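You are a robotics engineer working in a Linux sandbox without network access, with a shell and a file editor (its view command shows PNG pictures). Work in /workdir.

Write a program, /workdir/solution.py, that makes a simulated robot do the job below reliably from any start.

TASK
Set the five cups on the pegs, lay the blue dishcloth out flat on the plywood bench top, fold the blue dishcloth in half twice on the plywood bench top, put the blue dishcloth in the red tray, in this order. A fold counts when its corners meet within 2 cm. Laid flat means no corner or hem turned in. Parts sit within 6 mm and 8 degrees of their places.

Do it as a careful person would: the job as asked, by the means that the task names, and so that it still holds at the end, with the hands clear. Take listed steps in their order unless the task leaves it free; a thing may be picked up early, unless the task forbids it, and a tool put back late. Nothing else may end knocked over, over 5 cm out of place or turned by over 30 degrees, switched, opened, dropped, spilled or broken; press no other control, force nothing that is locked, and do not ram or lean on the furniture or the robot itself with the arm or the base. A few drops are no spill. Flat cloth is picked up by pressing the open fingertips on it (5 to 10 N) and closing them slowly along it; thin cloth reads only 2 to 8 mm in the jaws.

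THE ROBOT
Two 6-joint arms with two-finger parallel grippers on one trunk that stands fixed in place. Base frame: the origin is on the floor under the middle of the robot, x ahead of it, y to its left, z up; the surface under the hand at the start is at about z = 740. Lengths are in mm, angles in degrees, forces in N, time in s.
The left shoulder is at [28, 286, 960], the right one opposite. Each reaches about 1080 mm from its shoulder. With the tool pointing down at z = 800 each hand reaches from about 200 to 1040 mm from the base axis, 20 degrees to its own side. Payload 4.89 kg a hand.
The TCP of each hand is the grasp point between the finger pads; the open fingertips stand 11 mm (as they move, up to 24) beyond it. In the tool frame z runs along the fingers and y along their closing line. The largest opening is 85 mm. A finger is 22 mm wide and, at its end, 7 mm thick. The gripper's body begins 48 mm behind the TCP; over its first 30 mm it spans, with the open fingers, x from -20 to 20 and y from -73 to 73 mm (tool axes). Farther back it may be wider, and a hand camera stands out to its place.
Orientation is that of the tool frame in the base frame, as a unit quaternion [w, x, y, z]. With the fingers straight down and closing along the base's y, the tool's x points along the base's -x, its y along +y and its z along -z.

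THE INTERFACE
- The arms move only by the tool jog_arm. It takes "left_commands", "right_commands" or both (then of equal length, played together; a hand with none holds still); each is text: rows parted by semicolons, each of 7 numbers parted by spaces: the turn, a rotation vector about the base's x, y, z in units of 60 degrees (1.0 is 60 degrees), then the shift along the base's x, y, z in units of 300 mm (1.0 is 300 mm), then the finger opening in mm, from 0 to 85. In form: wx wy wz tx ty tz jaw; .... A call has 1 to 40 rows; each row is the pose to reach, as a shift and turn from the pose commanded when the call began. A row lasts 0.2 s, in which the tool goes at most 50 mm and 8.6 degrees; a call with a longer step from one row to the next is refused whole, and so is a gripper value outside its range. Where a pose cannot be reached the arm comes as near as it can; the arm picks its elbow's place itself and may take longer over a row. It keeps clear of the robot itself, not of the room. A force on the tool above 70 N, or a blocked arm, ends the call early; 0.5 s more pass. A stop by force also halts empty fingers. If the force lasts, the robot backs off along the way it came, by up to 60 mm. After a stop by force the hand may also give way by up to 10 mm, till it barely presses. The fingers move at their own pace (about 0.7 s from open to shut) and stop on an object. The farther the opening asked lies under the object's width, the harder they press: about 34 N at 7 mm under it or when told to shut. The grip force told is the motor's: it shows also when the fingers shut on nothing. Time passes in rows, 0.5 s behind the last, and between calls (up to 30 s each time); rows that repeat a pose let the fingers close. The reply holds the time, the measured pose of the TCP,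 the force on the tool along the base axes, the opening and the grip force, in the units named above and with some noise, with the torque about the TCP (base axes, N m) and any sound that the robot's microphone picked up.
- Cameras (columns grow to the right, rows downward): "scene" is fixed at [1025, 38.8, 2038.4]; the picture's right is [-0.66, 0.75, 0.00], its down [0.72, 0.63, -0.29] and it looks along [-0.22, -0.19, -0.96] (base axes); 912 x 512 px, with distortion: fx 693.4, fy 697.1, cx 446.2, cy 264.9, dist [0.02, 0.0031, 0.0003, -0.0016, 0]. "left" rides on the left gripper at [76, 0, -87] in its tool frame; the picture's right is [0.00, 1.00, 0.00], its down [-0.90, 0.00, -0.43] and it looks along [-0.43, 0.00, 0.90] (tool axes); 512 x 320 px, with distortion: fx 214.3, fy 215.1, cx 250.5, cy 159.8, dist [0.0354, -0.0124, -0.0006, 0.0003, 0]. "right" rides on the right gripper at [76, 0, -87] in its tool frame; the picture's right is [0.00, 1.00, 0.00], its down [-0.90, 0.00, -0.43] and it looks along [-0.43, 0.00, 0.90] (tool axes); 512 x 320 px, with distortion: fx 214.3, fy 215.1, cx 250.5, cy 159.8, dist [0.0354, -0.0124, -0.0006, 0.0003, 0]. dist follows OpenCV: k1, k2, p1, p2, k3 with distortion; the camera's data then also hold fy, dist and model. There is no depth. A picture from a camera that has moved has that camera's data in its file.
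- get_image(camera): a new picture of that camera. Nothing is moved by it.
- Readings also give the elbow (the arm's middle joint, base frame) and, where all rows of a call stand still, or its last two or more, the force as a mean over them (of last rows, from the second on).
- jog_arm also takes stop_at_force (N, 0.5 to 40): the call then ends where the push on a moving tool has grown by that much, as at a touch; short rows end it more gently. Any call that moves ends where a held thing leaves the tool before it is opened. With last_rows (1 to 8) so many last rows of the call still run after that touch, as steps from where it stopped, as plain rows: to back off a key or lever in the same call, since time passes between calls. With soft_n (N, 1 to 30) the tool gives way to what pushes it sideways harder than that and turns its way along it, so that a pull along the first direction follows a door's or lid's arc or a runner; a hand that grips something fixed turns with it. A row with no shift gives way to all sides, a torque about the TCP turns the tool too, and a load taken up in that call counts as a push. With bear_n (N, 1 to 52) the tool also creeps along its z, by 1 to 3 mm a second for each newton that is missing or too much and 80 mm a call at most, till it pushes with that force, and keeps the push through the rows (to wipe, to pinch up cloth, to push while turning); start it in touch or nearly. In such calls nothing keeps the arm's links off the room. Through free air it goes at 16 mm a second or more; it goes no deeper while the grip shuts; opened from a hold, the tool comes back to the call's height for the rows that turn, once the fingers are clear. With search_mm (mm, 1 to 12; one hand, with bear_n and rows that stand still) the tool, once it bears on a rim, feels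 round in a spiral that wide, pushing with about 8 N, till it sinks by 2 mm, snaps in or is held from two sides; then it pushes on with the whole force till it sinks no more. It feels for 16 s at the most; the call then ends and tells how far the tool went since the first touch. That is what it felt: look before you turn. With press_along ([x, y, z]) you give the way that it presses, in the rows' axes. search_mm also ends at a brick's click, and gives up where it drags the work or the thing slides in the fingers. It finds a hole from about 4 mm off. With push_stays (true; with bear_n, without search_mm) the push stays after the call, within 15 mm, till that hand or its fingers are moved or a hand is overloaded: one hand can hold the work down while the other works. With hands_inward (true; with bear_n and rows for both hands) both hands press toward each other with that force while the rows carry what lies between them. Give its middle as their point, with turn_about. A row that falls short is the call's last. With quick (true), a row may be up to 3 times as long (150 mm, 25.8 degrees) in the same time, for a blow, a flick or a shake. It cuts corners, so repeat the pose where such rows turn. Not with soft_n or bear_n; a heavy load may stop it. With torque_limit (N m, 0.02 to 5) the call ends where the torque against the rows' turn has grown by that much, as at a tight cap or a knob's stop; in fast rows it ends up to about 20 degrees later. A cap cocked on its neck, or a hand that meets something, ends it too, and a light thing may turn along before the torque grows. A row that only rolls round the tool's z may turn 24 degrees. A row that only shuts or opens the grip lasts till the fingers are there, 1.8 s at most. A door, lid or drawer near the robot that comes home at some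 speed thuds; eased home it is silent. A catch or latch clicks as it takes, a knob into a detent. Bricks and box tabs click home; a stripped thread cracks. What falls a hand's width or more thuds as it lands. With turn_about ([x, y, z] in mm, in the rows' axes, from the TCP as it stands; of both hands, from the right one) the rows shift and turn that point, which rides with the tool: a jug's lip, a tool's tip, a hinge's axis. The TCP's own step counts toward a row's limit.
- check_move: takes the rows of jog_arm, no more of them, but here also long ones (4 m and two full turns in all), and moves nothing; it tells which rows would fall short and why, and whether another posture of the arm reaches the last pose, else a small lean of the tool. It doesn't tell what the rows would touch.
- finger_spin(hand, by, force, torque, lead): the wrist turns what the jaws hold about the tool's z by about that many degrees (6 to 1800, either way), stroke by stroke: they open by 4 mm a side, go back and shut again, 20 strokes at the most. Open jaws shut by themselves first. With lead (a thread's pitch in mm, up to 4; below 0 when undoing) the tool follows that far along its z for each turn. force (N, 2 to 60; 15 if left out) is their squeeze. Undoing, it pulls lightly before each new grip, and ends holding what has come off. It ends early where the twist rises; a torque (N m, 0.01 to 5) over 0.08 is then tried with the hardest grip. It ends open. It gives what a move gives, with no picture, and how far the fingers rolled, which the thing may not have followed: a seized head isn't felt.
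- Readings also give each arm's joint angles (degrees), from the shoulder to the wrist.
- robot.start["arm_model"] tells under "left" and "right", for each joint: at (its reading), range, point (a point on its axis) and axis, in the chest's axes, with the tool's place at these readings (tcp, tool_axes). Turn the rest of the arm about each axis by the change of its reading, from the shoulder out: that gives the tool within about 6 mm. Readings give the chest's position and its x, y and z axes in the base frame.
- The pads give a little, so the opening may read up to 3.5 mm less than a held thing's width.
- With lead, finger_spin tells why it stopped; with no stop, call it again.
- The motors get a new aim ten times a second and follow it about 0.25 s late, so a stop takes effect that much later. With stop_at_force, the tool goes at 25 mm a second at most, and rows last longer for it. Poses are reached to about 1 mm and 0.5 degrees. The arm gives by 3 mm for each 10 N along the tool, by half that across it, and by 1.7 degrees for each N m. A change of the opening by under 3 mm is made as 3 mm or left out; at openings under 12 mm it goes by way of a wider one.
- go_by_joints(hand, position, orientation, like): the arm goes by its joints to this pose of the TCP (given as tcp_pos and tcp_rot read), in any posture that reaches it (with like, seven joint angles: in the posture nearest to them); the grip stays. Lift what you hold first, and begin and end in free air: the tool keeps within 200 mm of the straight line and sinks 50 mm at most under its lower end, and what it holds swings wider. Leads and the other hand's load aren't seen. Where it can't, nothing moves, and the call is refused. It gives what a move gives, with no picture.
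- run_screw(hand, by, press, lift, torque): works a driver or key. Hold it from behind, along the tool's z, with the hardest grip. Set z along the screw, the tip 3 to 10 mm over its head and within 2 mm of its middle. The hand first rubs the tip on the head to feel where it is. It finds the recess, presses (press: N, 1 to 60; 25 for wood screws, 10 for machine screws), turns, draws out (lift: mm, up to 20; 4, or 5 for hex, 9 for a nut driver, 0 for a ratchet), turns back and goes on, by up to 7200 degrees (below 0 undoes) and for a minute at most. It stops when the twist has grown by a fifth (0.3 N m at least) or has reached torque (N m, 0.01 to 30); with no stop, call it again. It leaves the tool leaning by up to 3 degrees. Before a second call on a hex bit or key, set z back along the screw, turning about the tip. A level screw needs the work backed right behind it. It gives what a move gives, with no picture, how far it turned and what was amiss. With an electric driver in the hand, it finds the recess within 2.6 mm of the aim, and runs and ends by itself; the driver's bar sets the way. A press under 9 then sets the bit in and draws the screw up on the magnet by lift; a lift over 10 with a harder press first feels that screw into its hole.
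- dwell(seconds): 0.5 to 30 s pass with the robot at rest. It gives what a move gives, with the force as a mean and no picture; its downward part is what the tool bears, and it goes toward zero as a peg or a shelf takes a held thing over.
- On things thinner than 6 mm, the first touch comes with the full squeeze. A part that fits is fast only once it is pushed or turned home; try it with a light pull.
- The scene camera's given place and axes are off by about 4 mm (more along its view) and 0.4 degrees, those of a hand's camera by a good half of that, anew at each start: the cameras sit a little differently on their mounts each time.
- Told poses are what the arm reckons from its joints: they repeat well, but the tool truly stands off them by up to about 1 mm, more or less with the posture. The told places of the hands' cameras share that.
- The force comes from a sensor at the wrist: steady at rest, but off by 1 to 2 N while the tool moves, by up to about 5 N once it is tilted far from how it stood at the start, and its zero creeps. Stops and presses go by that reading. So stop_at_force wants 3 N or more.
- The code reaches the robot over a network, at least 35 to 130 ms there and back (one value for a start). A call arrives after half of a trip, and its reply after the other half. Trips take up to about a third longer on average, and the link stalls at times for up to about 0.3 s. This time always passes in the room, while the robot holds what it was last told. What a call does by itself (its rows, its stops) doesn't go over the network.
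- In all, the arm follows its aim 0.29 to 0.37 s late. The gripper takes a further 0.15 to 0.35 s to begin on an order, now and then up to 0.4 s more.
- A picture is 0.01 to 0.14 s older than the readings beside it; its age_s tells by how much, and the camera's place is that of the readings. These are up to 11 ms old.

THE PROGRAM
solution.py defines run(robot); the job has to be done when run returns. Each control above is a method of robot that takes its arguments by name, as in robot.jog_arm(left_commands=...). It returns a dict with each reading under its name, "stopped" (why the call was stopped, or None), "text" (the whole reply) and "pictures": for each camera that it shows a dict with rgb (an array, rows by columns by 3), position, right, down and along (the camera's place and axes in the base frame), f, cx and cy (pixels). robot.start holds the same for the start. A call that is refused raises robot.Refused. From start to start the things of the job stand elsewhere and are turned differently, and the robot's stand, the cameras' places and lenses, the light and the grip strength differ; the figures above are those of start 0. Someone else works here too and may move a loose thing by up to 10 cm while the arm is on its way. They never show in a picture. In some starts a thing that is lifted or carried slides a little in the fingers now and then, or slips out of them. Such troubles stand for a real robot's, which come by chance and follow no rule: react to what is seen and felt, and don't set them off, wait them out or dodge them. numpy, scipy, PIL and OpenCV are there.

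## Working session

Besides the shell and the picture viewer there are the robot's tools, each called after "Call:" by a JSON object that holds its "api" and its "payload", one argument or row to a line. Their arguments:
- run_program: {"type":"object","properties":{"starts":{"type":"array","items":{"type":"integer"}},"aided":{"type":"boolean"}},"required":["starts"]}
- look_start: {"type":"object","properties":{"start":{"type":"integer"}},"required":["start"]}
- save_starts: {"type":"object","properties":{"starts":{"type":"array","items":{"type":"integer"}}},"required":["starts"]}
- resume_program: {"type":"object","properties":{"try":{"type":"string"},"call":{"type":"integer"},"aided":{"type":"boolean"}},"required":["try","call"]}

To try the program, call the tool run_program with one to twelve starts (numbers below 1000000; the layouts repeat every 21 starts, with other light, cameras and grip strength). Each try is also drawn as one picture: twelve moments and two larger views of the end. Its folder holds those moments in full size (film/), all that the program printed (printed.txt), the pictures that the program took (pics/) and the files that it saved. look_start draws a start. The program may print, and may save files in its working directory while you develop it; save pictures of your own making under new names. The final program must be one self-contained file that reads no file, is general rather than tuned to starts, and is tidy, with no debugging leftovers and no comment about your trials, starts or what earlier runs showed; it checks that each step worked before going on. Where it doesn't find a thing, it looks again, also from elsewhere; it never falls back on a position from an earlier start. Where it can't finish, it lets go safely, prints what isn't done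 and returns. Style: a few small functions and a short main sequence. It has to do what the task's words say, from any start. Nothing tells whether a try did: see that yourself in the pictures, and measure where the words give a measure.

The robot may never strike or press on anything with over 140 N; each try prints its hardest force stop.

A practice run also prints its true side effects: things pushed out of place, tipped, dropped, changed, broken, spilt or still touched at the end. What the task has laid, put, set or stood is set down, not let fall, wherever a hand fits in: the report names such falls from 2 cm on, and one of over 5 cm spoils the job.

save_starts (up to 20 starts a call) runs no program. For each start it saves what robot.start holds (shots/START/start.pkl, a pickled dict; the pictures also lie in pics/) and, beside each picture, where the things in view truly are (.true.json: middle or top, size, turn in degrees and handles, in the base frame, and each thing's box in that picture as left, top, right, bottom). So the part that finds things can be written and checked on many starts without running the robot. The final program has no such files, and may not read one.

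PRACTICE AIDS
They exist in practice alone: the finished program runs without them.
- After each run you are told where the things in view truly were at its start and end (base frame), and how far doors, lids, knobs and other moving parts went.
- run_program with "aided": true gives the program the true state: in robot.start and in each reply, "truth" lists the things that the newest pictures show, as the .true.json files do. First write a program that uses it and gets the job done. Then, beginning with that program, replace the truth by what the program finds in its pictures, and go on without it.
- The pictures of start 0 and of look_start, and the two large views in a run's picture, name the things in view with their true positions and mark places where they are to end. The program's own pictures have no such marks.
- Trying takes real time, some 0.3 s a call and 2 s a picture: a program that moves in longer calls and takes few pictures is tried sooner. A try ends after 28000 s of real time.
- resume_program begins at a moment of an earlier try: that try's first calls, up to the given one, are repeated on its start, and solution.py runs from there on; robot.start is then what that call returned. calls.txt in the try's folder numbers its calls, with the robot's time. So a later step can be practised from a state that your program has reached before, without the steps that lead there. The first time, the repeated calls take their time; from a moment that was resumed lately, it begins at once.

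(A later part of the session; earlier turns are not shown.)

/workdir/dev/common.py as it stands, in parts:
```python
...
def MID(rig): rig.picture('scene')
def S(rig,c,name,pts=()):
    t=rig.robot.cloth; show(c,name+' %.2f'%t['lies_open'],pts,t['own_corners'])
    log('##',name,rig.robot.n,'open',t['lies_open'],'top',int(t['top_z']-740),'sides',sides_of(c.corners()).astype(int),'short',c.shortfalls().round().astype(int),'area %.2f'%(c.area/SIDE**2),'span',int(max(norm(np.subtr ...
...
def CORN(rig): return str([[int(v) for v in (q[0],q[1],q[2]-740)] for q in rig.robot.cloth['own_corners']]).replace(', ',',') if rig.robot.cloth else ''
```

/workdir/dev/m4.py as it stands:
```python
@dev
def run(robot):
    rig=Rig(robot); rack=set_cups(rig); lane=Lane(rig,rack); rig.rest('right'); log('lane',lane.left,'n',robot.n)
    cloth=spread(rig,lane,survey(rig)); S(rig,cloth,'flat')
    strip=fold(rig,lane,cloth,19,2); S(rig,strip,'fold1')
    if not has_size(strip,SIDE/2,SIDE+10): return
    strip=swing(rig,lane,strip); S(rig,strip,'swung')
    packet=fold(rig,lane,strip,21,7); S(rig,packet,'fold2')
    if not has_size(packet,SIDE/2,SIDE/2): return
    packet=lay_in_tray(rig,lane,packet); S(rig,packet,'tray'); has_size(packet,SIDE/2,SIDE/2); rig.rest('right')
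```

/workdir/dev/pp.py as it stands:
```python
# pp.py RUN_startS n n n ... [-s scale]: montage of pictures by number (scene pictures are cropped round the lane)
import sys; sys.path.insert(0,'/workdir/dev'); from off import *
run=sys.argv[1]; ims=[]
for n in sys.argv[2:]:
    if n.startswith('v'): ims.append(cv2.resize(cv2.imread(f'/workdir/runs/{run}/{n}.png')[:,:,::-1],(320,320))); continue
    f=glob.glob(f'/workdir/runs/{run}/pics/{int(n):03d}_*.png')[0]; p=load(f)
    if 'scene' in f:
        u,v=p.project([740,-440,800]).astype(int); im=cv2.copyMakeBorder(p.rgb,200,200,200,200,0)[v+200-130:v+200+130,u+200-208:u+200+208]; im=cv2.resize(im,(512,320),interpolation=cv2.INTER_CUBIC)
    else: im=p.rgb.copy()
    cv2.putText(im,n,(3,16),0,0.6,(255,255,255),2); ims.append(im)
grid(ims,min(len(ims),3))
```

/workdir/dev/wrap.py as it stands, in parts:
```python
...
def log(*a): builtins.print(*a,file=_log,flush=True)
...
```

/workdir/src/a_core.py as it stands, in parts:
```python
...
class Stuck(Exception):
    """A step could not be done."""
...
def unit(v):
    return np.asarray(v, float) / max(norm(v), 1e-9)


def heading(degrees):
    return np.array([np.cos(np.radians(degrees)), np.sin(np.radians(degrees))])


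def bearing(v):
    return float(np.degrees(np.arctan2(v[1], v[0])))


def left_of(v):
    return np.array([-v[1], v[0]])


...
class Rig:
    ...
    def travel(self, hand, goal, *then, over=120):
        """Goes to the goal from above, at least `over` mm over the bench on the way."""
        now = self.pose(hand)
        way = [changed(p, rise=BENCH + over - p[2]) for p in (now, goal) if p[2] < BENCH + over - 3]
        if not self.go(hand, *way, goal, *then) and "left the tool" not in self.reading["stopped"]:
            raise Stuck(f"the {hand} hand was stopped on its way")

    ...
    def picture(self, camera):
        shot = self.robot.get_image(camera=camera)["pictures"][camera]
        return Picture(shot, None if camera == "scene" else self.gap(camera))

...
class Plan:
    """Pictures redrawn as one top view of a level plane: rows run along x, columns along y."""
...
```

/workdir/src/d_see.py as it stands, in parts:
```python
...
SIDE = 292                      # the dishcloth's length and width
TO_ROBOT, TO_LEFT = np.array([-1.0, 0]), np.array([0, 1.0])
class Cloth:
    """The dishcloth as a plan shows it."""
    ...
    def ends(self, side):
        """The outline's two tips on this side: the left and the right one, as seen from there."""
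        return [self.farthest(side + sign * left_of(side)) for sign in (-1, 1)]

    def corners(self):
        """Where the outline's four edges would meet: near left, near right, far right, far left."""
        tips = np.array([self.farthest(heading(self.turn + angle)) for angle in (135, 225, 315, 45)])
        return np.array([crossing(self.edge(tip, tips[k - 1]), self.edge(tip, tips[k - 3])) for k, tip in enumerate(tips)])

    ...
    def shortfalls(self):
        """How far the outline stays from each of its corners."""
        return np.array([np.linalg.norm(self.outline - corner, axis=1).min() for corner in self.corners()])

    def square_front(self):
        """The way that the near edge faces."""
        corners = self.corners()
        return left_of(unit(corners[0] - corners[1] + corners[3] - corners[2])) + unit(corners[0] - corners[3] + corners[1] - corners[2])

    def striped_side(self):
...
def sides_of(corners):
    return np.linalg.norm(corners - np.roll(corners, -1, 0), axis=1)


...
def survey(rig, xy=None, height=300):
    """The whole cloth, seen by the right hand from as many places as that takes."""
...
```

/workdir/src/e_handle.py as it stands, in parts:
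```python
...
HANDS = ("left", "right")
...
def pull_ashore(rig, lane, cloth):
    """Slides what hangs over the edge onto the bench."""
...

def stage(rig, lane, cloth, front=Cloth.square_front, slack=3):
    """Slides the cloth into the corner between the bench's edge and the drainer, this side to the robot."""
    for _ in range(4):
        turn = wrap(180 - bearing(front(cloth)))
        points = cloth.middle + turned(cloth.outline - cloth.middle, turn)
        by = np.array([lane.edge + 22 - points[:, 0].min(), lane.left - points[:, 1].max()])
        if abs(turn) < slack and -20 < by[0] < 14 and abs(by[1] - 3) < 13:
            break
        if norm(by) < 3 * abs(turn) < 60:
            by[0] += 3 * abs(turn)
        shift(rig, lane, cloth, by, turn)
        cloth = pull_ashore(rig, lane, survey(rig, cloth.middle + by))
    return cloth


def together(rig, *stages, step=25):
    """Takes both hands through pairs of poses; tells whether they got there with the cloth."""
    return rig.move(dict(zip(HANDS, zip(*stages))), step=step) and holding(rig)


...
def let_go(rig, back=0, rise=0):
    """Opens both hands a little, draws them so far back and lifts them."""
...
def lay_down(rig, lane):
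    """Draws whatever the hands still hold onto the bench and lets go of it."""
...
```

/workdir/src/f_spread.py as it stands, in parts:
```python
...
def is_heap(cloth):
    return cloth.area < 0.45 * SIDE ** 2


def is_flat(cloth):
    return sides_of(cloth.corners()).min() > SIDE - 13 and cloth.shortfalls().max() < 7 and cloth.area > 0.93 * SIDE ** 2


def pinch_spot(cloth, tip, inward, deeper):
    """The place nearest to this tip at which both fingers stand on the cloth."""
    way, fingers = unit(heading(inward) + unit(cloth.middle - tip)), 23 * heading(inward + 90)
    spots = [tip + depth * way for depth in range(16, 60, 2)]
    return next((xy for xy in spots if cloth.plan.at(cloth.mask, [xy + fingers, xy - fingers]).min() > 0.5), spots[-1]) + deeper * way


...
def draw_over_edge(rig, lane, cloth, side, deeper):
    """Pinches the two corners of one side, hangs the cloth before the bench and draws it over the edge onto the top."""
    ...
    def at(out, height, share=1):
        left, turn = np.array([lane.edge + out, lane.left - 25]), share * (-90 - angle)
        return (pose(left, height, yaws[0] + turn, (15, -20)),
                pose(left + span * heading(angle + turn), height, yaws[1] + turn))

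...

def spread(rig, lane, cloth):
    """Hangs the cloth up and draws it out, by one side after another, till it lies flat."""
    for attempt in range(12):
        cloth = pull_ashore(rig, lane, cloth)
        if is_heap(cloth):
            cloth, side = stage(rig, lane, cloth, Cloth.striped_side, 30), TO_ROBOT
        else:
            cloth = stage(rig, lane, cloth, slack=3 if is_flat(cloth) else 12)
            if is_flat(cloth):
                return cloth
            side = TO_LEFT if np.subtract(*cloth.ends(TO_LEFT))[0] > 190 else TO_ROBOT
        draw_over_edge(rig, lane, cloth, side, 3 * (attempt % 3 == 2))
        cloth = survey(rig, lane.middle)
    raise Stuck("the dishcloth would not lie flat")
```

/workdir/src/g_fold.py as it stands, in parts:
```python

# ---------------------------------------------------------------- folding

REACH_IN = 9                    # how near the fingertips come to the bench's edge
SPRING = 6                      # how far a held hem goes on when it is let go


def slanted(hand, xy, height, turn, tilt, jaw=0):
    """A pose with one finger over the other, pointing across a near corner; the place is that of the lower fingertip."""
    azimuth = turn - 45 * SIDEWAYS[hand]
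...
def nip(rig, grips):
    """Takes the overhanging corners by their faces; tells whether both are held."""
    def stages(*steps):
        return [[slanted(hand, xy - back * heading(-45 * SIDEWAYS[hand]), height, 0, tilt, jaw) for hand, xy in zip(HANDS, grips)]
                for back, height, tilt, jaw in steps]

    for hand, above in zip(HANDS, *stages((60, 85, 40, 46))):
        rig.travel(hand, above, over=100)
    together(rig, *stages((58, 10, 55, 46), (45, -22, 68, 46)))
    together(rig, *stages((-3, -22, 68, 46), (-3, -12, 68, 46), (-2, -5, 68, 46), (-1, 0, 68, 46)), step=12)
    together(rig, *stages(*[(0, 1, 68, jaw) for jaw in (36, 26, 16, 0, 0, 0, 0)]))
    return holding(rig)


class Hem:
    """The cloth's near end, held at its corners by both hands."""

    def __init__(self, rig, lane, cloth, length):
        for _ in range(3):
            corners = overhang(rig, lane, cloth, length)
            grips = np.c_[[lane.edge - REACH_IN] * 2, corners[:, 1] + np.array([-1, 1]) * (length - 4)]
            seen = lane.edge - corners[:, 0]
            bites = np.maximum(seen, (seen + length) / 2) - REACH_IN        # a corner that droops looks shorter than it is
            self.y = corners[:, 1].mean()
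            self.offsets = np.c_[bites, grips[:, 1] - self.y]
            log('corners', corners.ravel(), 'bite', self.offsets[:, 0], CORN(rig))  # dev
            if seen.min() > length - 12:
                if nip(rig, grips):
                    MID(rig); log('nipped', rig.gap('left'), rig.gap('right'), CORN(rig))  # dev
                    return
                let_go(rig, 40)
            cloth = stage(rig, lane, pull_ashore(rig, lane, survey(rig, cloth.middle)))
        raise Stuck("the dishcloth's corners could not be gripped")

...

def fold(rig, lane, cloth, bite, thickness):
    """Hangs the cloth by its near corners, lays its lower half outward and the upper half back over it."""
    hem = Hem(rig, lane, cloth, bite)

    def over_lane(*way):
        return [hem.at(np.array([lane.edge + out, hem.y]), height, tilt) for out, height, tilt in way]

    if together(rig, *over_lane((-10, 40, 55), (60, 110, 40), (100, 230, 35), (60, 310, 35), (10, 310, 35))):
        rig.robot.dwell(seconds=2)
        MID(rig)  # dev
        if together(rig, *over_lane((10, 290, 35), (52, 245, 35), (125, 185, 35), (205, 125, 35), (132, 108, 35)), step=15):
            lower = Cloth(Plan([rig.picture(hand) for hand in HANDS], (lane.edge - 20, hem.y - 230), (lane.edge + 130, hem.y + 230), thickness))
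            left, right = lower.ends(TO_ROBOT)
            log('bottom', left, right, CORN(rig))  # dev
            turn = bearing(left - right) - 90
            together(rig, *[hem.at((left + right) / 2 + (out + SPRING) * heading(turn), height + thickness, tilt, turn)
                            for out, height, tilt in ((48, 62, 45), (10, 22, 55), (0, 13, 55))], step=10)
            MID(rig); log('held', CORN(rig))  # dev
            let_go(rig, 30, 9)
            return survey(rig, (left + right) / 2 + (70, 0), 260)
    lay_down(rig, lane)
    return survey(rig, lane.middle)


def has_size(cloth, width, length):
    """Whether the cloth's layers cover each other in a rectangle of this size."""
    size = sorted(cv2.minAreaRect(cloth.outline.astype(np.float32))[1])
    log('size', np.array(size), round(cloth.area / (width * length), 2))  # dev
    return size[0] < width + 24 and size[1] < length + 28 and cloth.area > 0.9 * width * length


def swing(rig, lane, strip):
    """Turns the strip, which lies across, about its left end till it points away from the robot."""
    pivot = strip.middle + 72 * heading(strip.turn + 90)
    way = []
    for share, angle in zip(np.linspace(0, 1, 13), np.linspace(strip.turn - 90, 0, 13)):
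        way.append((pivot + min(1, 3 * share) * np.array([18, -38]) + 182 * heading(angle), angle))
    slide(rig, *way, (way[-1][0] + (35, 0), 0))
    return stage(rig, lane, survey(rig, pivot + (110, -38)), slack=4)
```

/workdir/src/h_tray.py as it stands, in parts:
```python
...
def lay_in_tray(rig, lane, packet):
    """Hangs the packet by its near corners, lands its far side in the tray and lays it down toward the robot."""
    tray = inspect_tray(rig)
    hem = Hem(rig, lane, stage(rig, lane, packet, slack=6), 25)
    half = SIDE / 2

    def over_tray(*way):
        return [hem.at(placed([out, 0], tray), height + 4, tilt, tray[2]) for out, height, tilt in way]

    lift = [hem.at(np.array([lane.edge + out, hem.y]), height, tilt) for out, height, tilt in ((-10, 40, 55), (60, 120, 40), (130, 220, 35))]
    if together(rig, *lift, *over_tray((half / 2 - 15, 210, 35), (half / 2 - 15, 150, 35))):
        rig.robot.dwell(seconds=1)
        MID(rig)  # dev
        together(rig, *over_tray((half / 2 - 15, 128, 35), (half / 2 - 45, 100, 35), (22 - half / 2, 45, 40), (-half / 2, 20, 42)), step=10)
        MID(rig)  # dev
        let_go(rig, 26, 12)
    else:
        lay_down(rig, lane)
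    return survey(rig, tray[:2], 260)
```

View /workdir/dev/z.png

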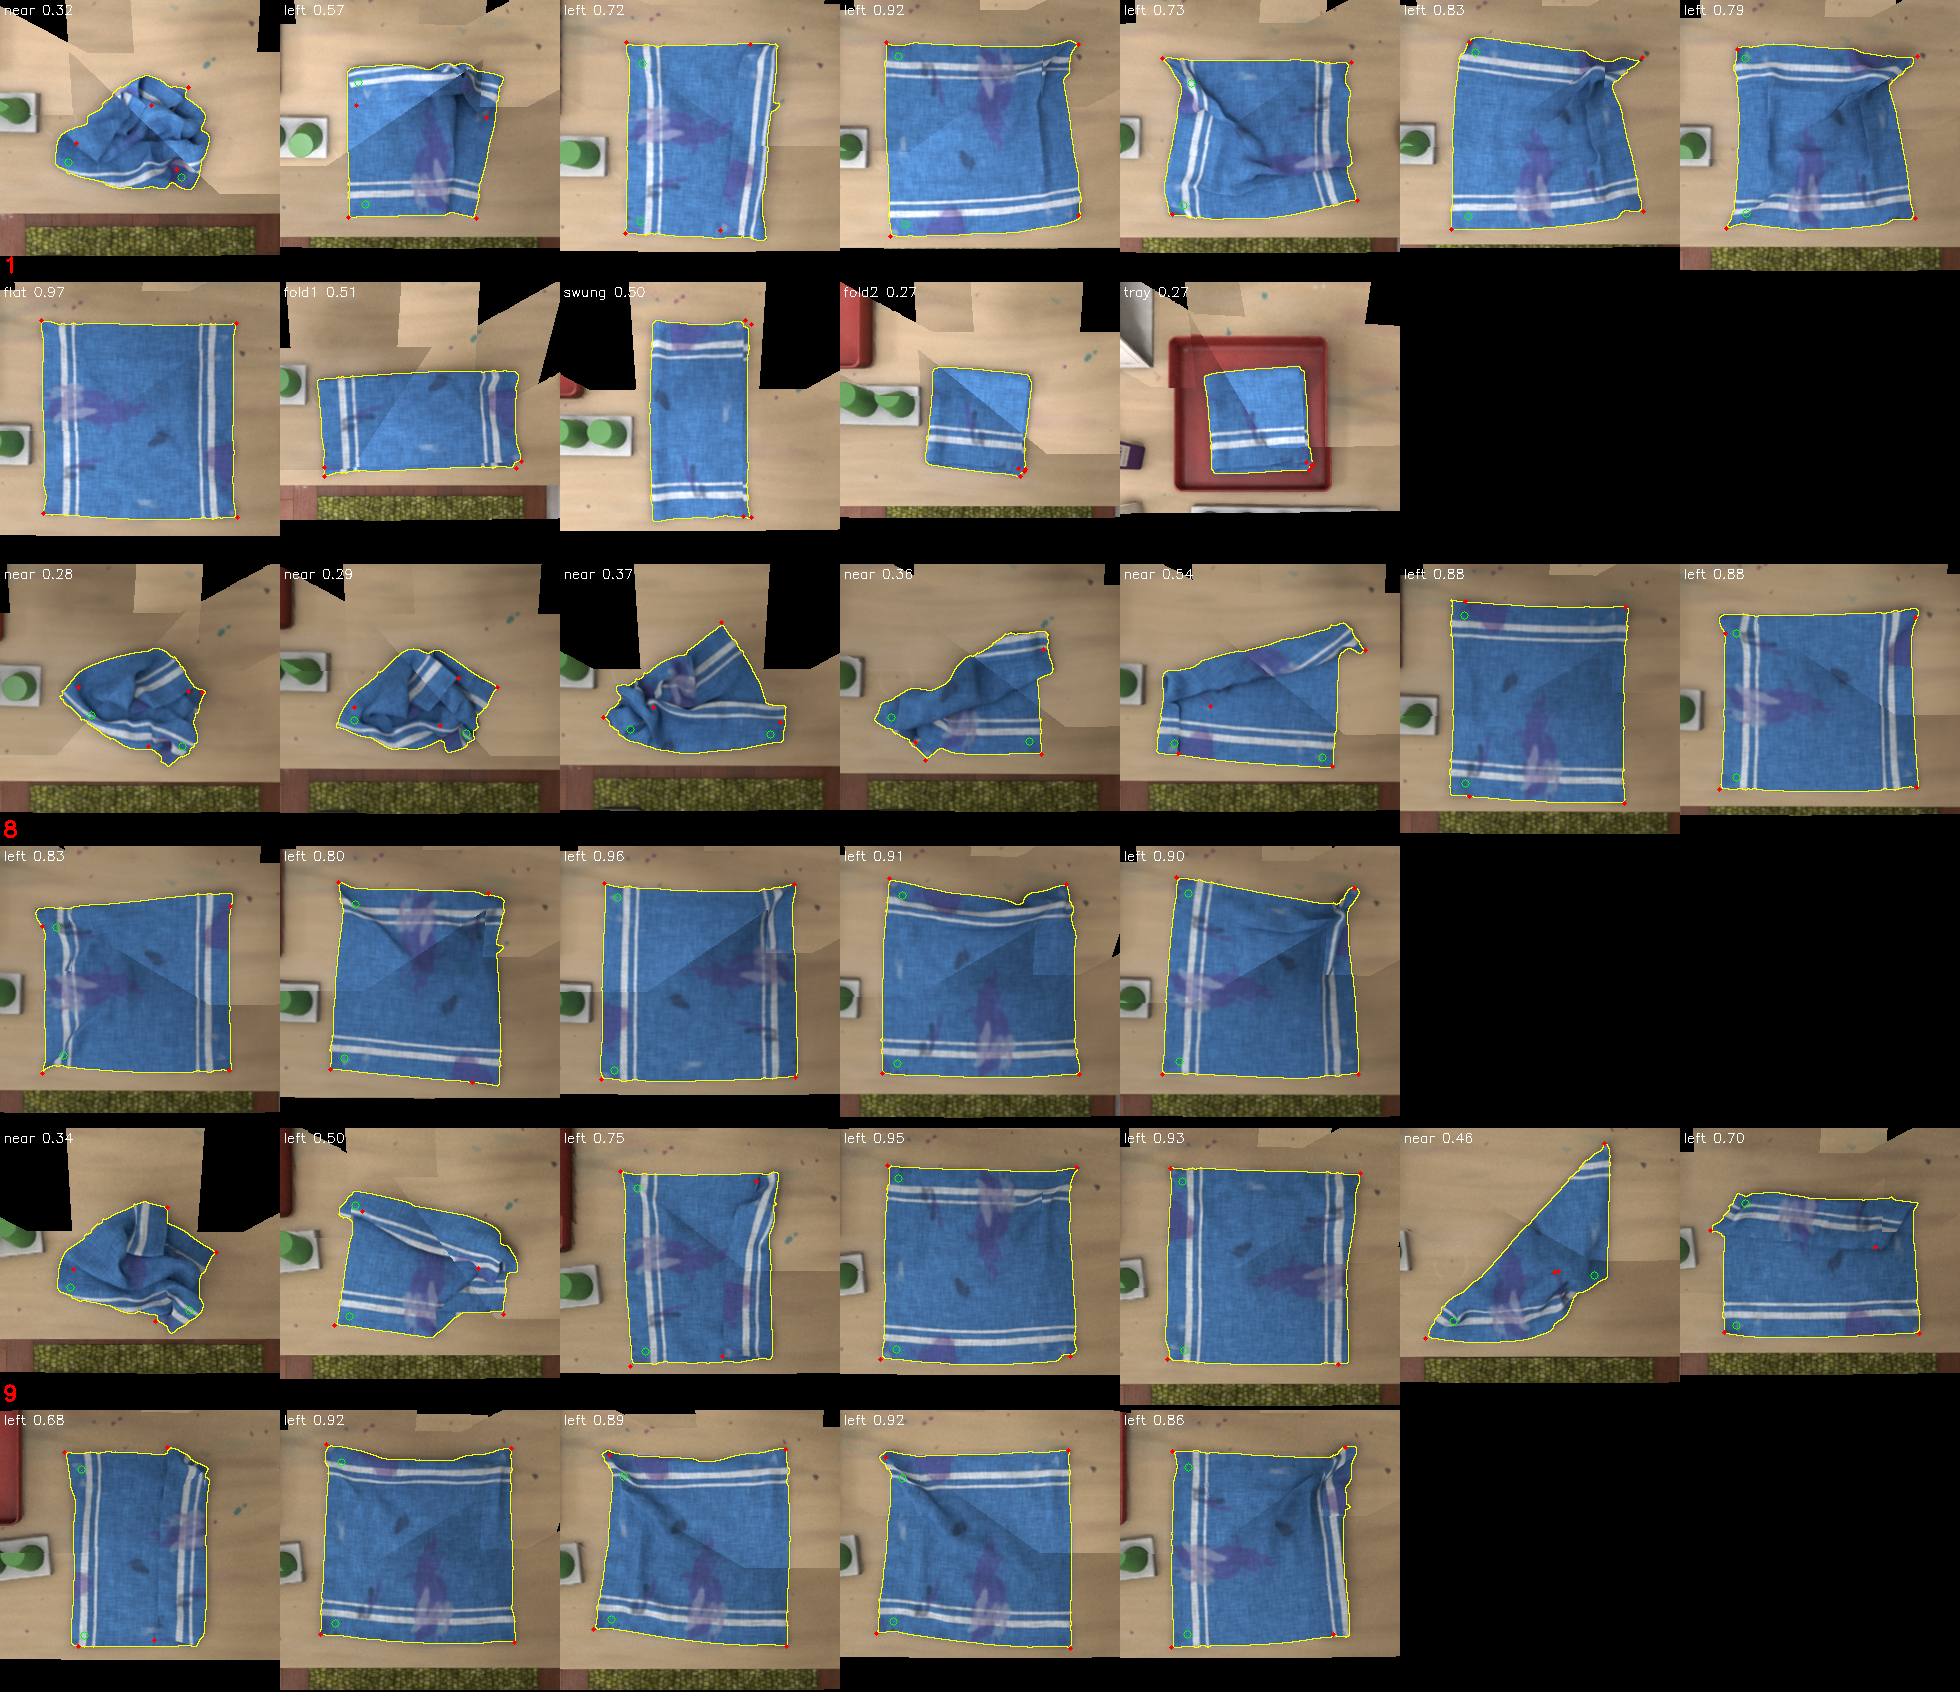

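```bash
cd /workdir; for s in 1 2 3 8 9; do echo "== $s"; awk '/^## (near|left)/{if(o)print o; o=$2" "$5" #"$3":"; n=0; next} /^## /{if(o)print o; o=""} o&&/^  j/{n++; if(n>=6&&n<=19){match($0,/gap=[0-9.]+/); g=substr($0,RSTART+4,RLENGTH-4); if(g+0<20) o=o" "$3 g; if($0~/left the tool/) o=o"(SLIP)"}} END{if(o)print o}' runs/044_start$s/log.txt; done; grep -v "^  [jp]" runs/044_start3/log.txt | tail -7 | cut -c1-190;  grep -v "^  [jp]" runs/044_start2/log.txt | tail -16 | cut -c1-190; ls runs/044_start3/pics | grep png | tail -9 | tr '\n' ' '
```

```text
== 1
near 0.32 #97: l2.0 r3.2 l2.0 r2.7 l2.0 r2.7 r2.7 l2.0 r2.7 l2.0 r2.7 l2.0 r2.7
left 0.57 #124: l3.2 r3.2 l3.2 r3.2 l3.2 r3.2 r3.2 l2.7 r3.2 l2.7 r3.2 l2.7 r3.2
left 0.72 #159: l2.0 r3.2 l2.0 r2.7 l2.0 r2.7 r2.7 l2.0 r2.7 l2.0 r2.7 l2.0 r2.7
left 0.92 #186: l3.6 r2.4 l3.2 r1.2 l2.7 r0.3 l2.7 r0.3
left 0.73 #210: l2.7 r2.4 l2.7 r2.4 l2.7 r2.4 r2.4 l2.7 r2.4 l2.7 r2.4 l2.7 r2.4
left 0.83 #237: l3.2 r1.5 l3.2(SLIP) r0.0(SLIP)
left 0.79 #251: l3.2 r2.4 l3.2 r2.0 l3.2 r2.0 r2.0 l3.2 r2.0 l3.2 r2.0 l3.2 r2.0
== 2
near 0.35 #103: l3.3 r4.1 l3.3 r3.7 l3.3 r3.7 r3.7 l3.3 r3.7 l3.3 r3.7 l3.3 r3.7
left 0.56 #146: l3.7 r2.2 l3.3 r2.2 l2.2 r2.2 r2.2 l2.2 r2.2 l2.2 r2.2 l2.2 r2.2
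left 0.79 #173: l1.9 r3.3 l1.9 r3.3 l1.9 r3.3 r3.3 l1.9 r3.3 l1.9 r3.3 l1.9 r3.3
== 3
near 0.36 #81: l3.3 r5.6 l2.6 r3.6 l2.6 r3.6 r3.6 l3.3 r3.6 l2.6 r3.6 l2.6 r3.6
left 0.54 #108: l3.3 r3.3 l2.6 r2.6 l2.6 r2.6 r2.6 l2.6 r2.6 l2.6 r2.6 l2.6 r2.6
left 0.67 #135: l2.0 r3.3 l0.0(SLIP) r2.6(SLIP)
left 0.65 #157: l3.3 r3.3 l2.6 r3.3 l2.6 r3.3 r3.3 l2.6 r3.3 l2.6 r3.3 l2.6 r3.3
left 0.74 #184: l3.6 r8.2 l3.3 r3.3 l2.6 r2.0 r2.0 l2.6 r2.0 l2.6 r2.0 l2.6 r2.0
== 8
near 0.28 #83: l0.0 r8.0 l0.0 r6.4
near 0.29 #103: l3.6 r4.8 l3.2 r4.8 l3.2 r4.8 r4.8 l3.2 r4.8 l3.2 r4.8 l3.2 r4.8
near 0.37 #138: l3.2 r3.2 l2.8 r3.2 l2.8 r3.2 r3.2 l2.8 r3.2 l2.8 r3.2 l2.8 r3.2
near 0.36 #165: l4.4 r3.2 l4.4 r3.2 l4.0 r3.2 r3.2 l3.6 r3.2 l3.6 r3.2 l3.6 r3.2
near 0.54 #192: l3.2 r2.4 l2.8 r2.0 l2.8 r2.0 r2.0 l2.8 r2.0 l2.8 r2.0 l2.8 r2.0
left 0.88 #211: l2.8 r5.2 l2.8 r3.2 l2.4 r2.8 r2.8 l2.4 r2.8 l2.4 r2.8 l2.4 r2.8
left 0.88 #238: l3.6 r2.8 l3.2(SLIP) r0.0(SLIP)
left 0.83 #252: l2.8 r3.2 l2.8 r2.4 l2.8 r2.0 r2.0 l2.8 r2.0 l2.8 r2.0 l2.8 r2.0
left 0.8 #281: l2.4 r3.2 l2.4 r3.2 l2.4 r3.2 r3.2 l2.4 r3.2 l2.4 r3.2 l2.4 r3.2
left 0.96 #308: l2.4 r2.8 l2.4 r2.8 l2.4 r2.8 r2.8 l2.4 r2.8 l2.4 r2.8 l2.0 r2.8
left 0.91 #327: l2.4 r3.6 l2.4 r3.2 l2.4 r3.2 r3.2 l2.4 r3.2 l2.4 r3.2 l2.4 r3.2
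left 0.9 #346: l2.8 r2.4 l2.4 r2.4 l2.4 r2.4 r2.4 l2.4 r2.4 l2.4 r2.4 l2.4 r2.4
== 9
near 0.34 #89: l3.6 r3.6 l3.6 r3.6 l3.6 r3.6 r3.6 l3.6 r3.6 l3.6 r3.6 l3.6 r3.6
left 0.5 #118: l2.8 r3.2 l2.8 r2.8 l2.8 r2.8 r3.2 l2.8 r2.8 l2.8 r2.8 l2.8 r2.8
left 0.75 #145: l2.4 r2.8 l2.4 r2.8 l2.4 r2.8 r2.8 l2.4 r2.8 l2.4 r2.8 l2.4 r2.8
left 0.95 #172: l2.8 r4.3 l2.8 r2.0 l2.8 r2.0 r2.0 l2.8 r2.0 l2.8 r2.0 l2.4 r2.0
left 0.93 #191: l2.4 r3.2 l2.0 r3.2 l0.4(SLIP) r3.2(SLIP) l0.4 r3.2
near 0.46 #215: l2.4 r7.6 l2.4 r3.2 l2.4 r3.2 r3.2 l2.4 r3.2 l2.4 r3.2 l2.4 r3.2
left 0.7 #242: l2.0 r4.1 l2.0 r4.1 l2.0 r3.6 r4.1 l2.0 r4.1 l2.0 r3.6 l2.0 r3.6
left 0.68 #269: l2.8 r2.8 l2.8 r2.4 l2.8 r2.4 r2.4 l2.4 r2.4 l2.4 r2.4 l2.4 r2.4
left 0.92 #288: l1.3 r3.2 l0.8 r3.2
left 0.89 #302: l0.0 r2.8 l0.0 r2.8
left 0.92 #324: l2.4 r2.8 l2.4 r2.4 l2.4 r2.8 r2.8 l2.4 r2.8 l2.4 r2.8 l2.4 r2.8
left 0.86 #351: l3.6 r2.4 l3.2 r2.4 l2.8 r2.4 r2.4 l2.8 r2.4 l2.8 r2.4 l2.8 r2.4
corners [ 565.7 -341.5  567.  -635.3] bite [6.3 5.7] [[854,-343,1],[850,-626,1],[568,-634,-13],[567,-338,-4]]
nipped 1.7 2.0 [[849,-336,1],[850,-625,1],[560,-631,7],[565,-339,7]]
bottom [ 622.3 -347.4] [ 635.3 -627.4] [[637,-336,1],[675,-619,1],[711,-626,120],[717,-345,120]]
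held [[643,-336,2],[675,-620,1],[640,-627,23],[633,-341,23]]
## fold1 257 open 0.44 top 16 sides [293 116 295 133] short [3 1 0 1] area 0.46 span 296 [[643,-336,3],[675,-620,1],[639,-632,10],[629,-340,11]]
size [138.  298.9] 0.89
real 665 robot 566.1
bottom [ 609.1 -304.8] [ 608.1 -591.8] [[716,-304,123],[606,-304,8],[608,-592,2],[716,-580,120]]
held [[619,-305,25],[606,-304,8],[608,-592,2],[617,-588,23]]
## fold1 228 open 0.52 top 15 sides [290 143 298 143] short [1 4 1 0] area 0.51 span 292 [[614,-301,6],[605,-303,5],[608,-593,2],[617,-590,12]]
size [149.2 312.1] 0.99
## swung 240 open 0.51 top 15 sides [146 294 145 294] short [2 0 5 0] area 0.51 span 293 [[605,-448,5],[606,-456,4],[898,-460,1],[895,-451,10]]
corners [ 555.4 -313.3  558.7 -459.3] bite [13.6 11.2] [[558,-449,1],[558,-457,0],[852,-458,1],[849,-448,10]]
nipped 2.2 2.2 [[556,-447,8],[558,-455,9],[850,-458,1],[845,-449,9]]
bottom [ 663.1 -293.3] [ 644.1 -438.3] [[713,-441,119],[715,-449,123],[654,-438,1],[656,-435,1]]
held [[652,-426,27],[652,-434,30],[647,-435,1],[649,-433,2]]
## fold2 268 open 0.27 top 25 sides [178 158 135 160] short [30  1  6  1] area 0.28 span 21 [[648,-425,20],[647,-433,19],[647,-435,1],[649,-433,2]]
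size [161.  169.8] 1.13
corners [ 562.3 -331.2  560.8 -474.3] bite [11.4 12.1] [[570,-463,9],[568,-469,8],[565,-470,-24],[572,-470,-1]]
nipped 3.7 4.1 [[570,-464,7],[571,-468,7],[580,-464,3],[575,-468,6]]
## tray 302 open 0.27 top 28 sides [159 171 146 155] short [7 8 3 0] area 0.30 span 23 [[830,-154,14],[829,-156,12],[809,-160,5],[825,-156,9]]
size [158.4 169.1] 1.18
real 742 robot 651.3
279_right.png 285_scene.png 288_scene.png 290_left.png 291_right.png 293_scene.png 298_right.png 300_right.png 302_right.png 
```

```bash
cd /workdir; ls runs/044_start2/pics | grep png | tail -22 | tr '\n' ' '; python3 dev/pp.py 044_start3 285 288 290 291 293 v07; cp dev/z.png dev/z_0.png; python3 - <<'E'
import cv2,numpy as np,glob
a=cv2.imread('/workdir/dev/z_0.png')
b=np.hstack([cv2.imread(f) for f in sorted(glob.glob('/workdir/runs/044_start2/v*.png'))[-5:]])
b=cv2.copyMakeBorder(b,0,0,0,a.shape[1]-b.shape[1],0)
cv2.imwrite('/workdir/dev/z.png',np.vstack([a,b]))
E
```

```text
270_right.png 277_right.png 283_right.png 289_right.png 291_right.png 298_scene.png 301_scene.png 303_left.png 304_right.png 306_scene.png 311_right.png 313_right.png 314_scene.png 316_right.png 322_right.png 328_right.png 330_right.png 337_scene.png 340_scene.png 342_scene.png 347_right.png 349_right.png 
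```

View /workdir/dev/z.png

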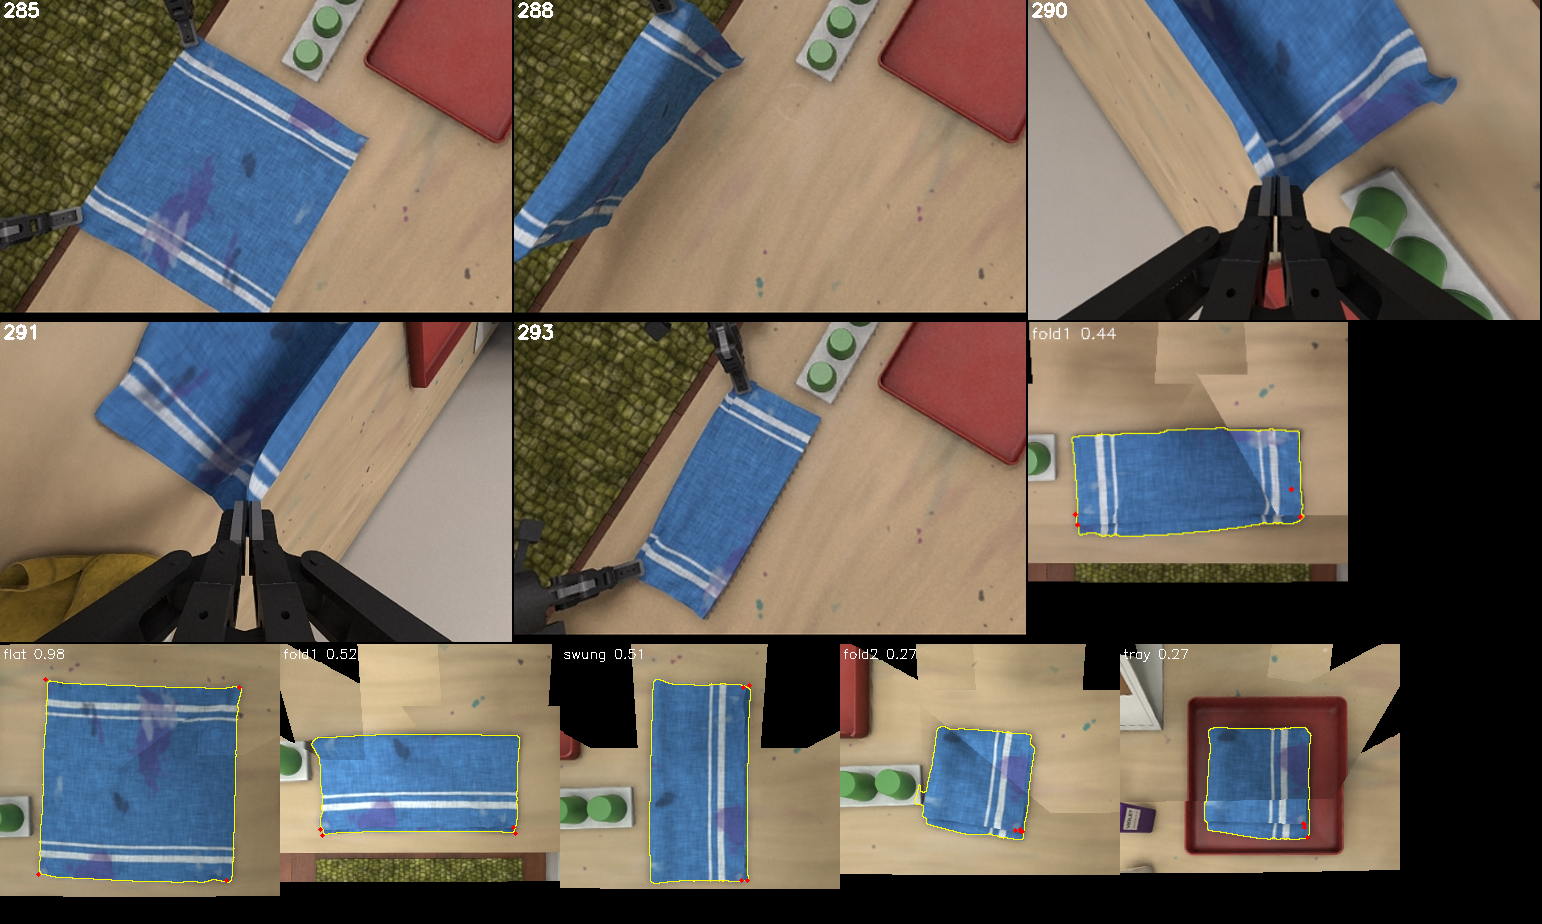

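```bash
cd /workdir; grep -h "^## \(left\|near\|flat\)" runs/044_start{1,8,9}/log.txt | awk '$5>0.7' | cut -d' ' -f5- | sed 's/ span [0-9]*//' | cut -c1-130
```

```text
0.72 top 25 sides [201 295 224 281] short [1 4 6 2] area 0.73 [[618,-448,4],[614,-305,1],[901,-307,1],[898,-493,3]]
0.92 top 21 sides [292 266 265 293] short [ 4 10  5  2] area 0.93 [[597,-311,1],[888,-305,3],[884,-593,8],[628,-592,18]]
0.73 top 32 sides [288 212 246 240] short [17  2  6  2] area 0.73 [[848,-310,11],[842,-593,4],[634,-602,6],[614,-325,14]]
0.83 top 34 sides [290 237 227 292] short [ 0 10  2 15] area 0.83 [[860,-587,4],[629,-589,1],[602,-300,2],[883,-327,20]]
0.79 top 33 sides [270 252 228 270] short [ 4  6  1 10] area 0.79 [[865,-585,1],[621,-582,3],[607,-299,2],[875,-316,17]]
0.97 top 8 sides [283 290 284 285] short [1 1 1 3] area 0.98 [[620,-587,3],[626,-296,4],[916,-293,1],[912,-585,8]]
0.88 top 16 sides [261 291 266 291] short [2 0 1 1] area 0.90 [[894,-302,9],[602,-308,1],[591,-540,2],[885,-542,9]]
0.88 top 15 sides [293 265 279 259] short [1 2 4 1] area 0.90 [[864,-579,4],[840,-294,1],[606,-286,1],[609,-581,8]]
0.83 top 16 sides [278 271 278 234] short [3 3 3 2] area 0.84 [[855,-571,6],[825,-289,1],[605,-289,2],[609,-570,8]]
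0.8 top 21 sides [257 287 232 270] short [1 3 6 7] area 0.82 [[603,-489,4],[887,-514,1],[903,-288,12],[623,-276,5]]
0.96 top 14 sides [295 282 277 293] short [6 4 7 1] area 0.98 [[608,-274,1],[612,-565,5],[901,-564,3],[902,-279,1]]
0.91 top 28 sides [291 282 277 290] short [3 1 8 2] area 0.94 [[903,-304,1],[611,-294,5],[610,-589,1],[895,-570,1]]
0.9 top 31 sides [294 253 257 296] short [0 5 4 5] area 0.91 [[889,-565,6],[905,-299,2],[610,-277,2],[610,-571,1]]
0.75 top 24 sides [211 281 227 282] short [1 4 1 3] area 0.73 [[631,-433,10],[616,-294,1],[908,-279,5],[893,-484,17]]
0.95 top 15 sides [289 283 271 288] short [ 1 12  5  2] area 0.96 [[609,-272,2],[901,-282,2],[897,-566,9],[614,-557,1]]
0.93 top 15 sides [276 287 281 290] short [9 3 3 0] area 0.94 [[904,-288,15],[896,-572,1],[609,-540,1],[617,-283,1]]
0.92 top 17 sides [289 290 270 284] short [1 3 1 2] area 0.93 [[916,-285,1],[630,-275,12],[618,-566,5],[910,-562,2]]
0.89 top 21 sides [287 299 259 259] short [1 2 3 2] area 0.90 [[900,-290,1],[640,-267,9],[614,-556,5],[910,-555,5]]
0.92 top 20 sides [291 294 262 262] short [2 1 1 5] area 0.93 [[885,-288,1],[621,-274,7],[599,-565,5],[895,-563,6]]
0.86 top 21 sides [266 264 266 295] short [1 3 2 2] area 0.88 [[902,-535,1],[897,-275,4],[602,-273,5],[622,-516,1]]
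```

```bash
cd /workdir; python3 - <<'E'
p='src/d_see.py'; s=open(p).read()
s=s.replace("""        corners = self.corners()
        return left_of(unit(corners[0] - corners[1] + corners[3] - corners[2])) + unit(corners[0] - corners[3] + corners[1] - corners[2])
""","""        a, b, c, d = self.corners()
        return 2 * left_of(a - b) + (a - d) + (b - c)
""")
open(p,'w').write(s)

p='src/e_handle.py'; s=open(p).read()
s=s.replace("def stage(rig, lane, cloth, front=Cloth.square_front, slack=3):","def stage(rig, lane, cloth, front=Cloth.square_front, slack=3, aside=0):")
s=s.replace("lane.left - points[:, 1].max()])","lane.left - aside - points[:, 1].max()])")
open(p,'w').write(s)

s=open('src/g_fold.py').read()
head,rest=s.split("def fold(rig")
head=head.replace("# ---------------------------------------------------------------- folding","# ---------------------------------------------------------------- holding the cloth by its hem")
head=head.replace("SPRING = 6                      # how far a held hem goes on when it is let go\n","")
head=head.replace("""    for hand, above in zip(HANDS, *stages((60, 85, 40, 46))):
        rig.travel(hand, above, over=100)
    together(rig, *stages((58, 10, 55, 46), (45, -22, 68, 46)))
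    together(rig, *stages((-3, -22, 68, 46), (-3, -12, 68, 46), (-2, -5, 68, 46), (-1, 0, 68, 46)), step=12)
    together(rig, *stages(*[(0, 1, 68, jaw) for jaw in (36, 26, 16, 0, 0, 0, 0)]))
""","""    for hand, above in zip(HANDS, *stages((60, 85, 40, 62))):
        rig.travel(hand, above, over=100)
    together(rig, *stages((58, 10, 55, 62), (45, -34, 68, 62)))
    together(rig, *stages((-3, -34, 68, 62), (-3, -12, 68, 62), (-2, -5, 68, 56), (-1, 0, 68, 46)), step=12)
    together(rig, *stages(*[(0, 1, 68, jaw) for jaw in (36, 26, 16, 0, 0, 0, 0)]))
""")
head=head.replace("""    def __init__(self, rig, lane, cloth, length):
        for _""","""    def __init__(self, rig, lane, cloth, length):
        self.rig, self.edge = rig, lane.edge
        for _""")
head=head.rstrip()+'''

    def carry(self, *way, step=25):
        """Takes the hem so far out from the bench's edge, so high and with the fingers so tilted; tells whether it is still held."""
        return together(self.rig, *[self.at(np.array([self.edge + out, self.y]), height, tilt) for out, height, tilt in way], step=step)

    def hang(self, height):
        """Lifts the cloth off the bench and lets it hang before the edge from this height."""
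        return self.carry((-10, 40, 55), (60, 110, 40), (100, 230, 35), (50, 310, 35), (-55, 310, 35), *[(-55, height, 35)] * 4)
'''
open('src/f_hem.py','w').write(head)

rest="def fold(rig"+rest
a=rest.index("    def over_lane"); b=rest.index("def has_size")
rest=rest[:a].rstrip()+'''
    if hem.hang(205) and hem.carry((40, 205, 35), (140, 172, 35), (210, 122, 35), (137, 108, 35), step=15):
        lower = Cloth(Plan([rig.picture(hand) for hand in HANDS], (lane.edge - 30, hem.y - 230), (lane.edge + 130, hem.y + 230), thickness))
        left, right = lower.ends(TO_ROBOT)
        log('bottom', left, right, CORN(rig))  # dev
        turn = bearing(left - right) - 90
        together(rig, *[hem.at((left + right) / 2 + (out + SPRING) * heading(turn), height + thickness, tilt, turn)
                        for out, height, tilt in ((48, 62, 45), (10, 22, 55), (0, 13, 55))], step=10)
        MID(rig); log('held', CORN(rig))  # dev
        let_go(rig, 30, 9)
        return survey(rig, (left + right) / 2 + (70, 0), 260)
    lay_down(rig, lane)
    return survey(rig, lane.middle)


'''+rest[b:]
rest=rest.replace("(110, -38)), slack=4)","(110, -38)), slack=4, aside=12)")
open('src/h_fold.py','w').write('''

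# ---------------------------------------------------------------- folding

SPRING = 6                      # how far a held hem goes on when it is let go


'''+rest)

import os
os.remove('src/g_fold.py'); os.rename('src/f_spread.py','src/g_spread.py'); os.rename('src/i_lane.py','src/j_lane.py'); os.rename('src/h_tray.py','src/i_tray.py')
p='src/g_spread.py'; s=open(p).read()
s=s.replace('''def pinch_spot(''','''def has_straight_hem(cloth):
    return sides_of(cloth.corners())[0] > SIDE - 13 and cloth.shortfalls()[:2].max() < 8 and cloth.area > 0.6 * SIDE ** 2


def pinch_spot(''')
a=s.index("def spread(")
s=s[:a]+'''def smooth(rig, lane, cloth):
    """Draws the cloth over the edge by its near hem, which leaves no pleats as a pinch does."""
    S(rig, cloth, 'face%d' % VARIANT[0])  # dev
    hem = Hem(rig, lane, cloth, 19)
    if VARIANT[0]:
        if hem.carry((-10, 40, 55), (60, 110, 40), (130, 230, 35), (205, 305, 40), *[(205, 305, 40)] * 6):
            if hem.carry((205, 284, 40), (150, 258, 40), (40, 150, 40), (-50, 50, 50), (-85, 5, 55), step=15):
                return let_go(rig, 30, 0)
    elif hem.hang(90):
        hem.carry((60, 70, 35), step=15)
    lay_down(rig, lane)


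def spread(rig, lane, cloth):
    """Hangs the cloth up and draws it out, by one side after another, till it lies flat."""
    smoothed = 0
    for attempt in range(14):
        cloth = pull_ashore(rig, lane, cloth)
        if is_heap(cloth):
            cloth = stage(rig, lane, cloth, Cloth.striped_side, 30)
        else:
            cloth = stage(rig, lane, cloth, slack=4 if has_straight_hem(cloth) else 12)
        if is_flat(cloth):
            return cloth
        if has_straight_hem(cloth) and smoothed < 2:
            smooth(rig, lane, cloth)
            smoothed += 1
        else:
            long_left = not is_heap(cloth) and np.subtract(*cloth.ends(TO_LEFT))[0] > 190
            draw_over_edge(rig, lane, cloth, TO_LEFT if long_left else TO_ROBOT, 3 * (attempt % 3 == 2))
            smoothed = 0
        cloth = survey(rig, lane.middle)
    raise Stuck("the dishcloth would not lie flat")
'''
open(p,'w').write(s)

p='src/i_tray.py'; s=open(p).read()
s=s.replace("""    lift = [hem.at(np.array([lane.edge + out, hem.y]), height, tilt) for out, height, tilt in ((-10, 40, 55), (60, 120, 40), (130, 220, 35))]
    if together(rig, *lift, *over_tray((half / 2 - 15, 210, 35), (half / 2 - 15, 150, 35))):""","""    if hem.carry((-10, 40, 55), (60, 120, 40), (130, 220, 35)) and together(rig, *over_tray((half / 2 - 15, 210, 35), (half / 2 - 15, 150, 35))):""")
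s=s.replace("slack=6), 25)","slack=6), 24)")
open(p,'w').write(s)
open('dev/common.py','a').write("VARIANT=[0]\n")
p='dev/m4.py'; s=open(p).read()
s=s.replace("    cloth=spread(","    VARIANT[0]=int(rack[0])%2\n    cloth=spread(")
open(p,'w').write(s)
E
dev/mk.sh common.py m4.py; ls src
```

```text
a_core.py
b_find.py
c_cups.py
d_see.py
e_handle.py
f_hem.py
g_spread.py
h_fold.py
i_tray.py
j_lane.py
```

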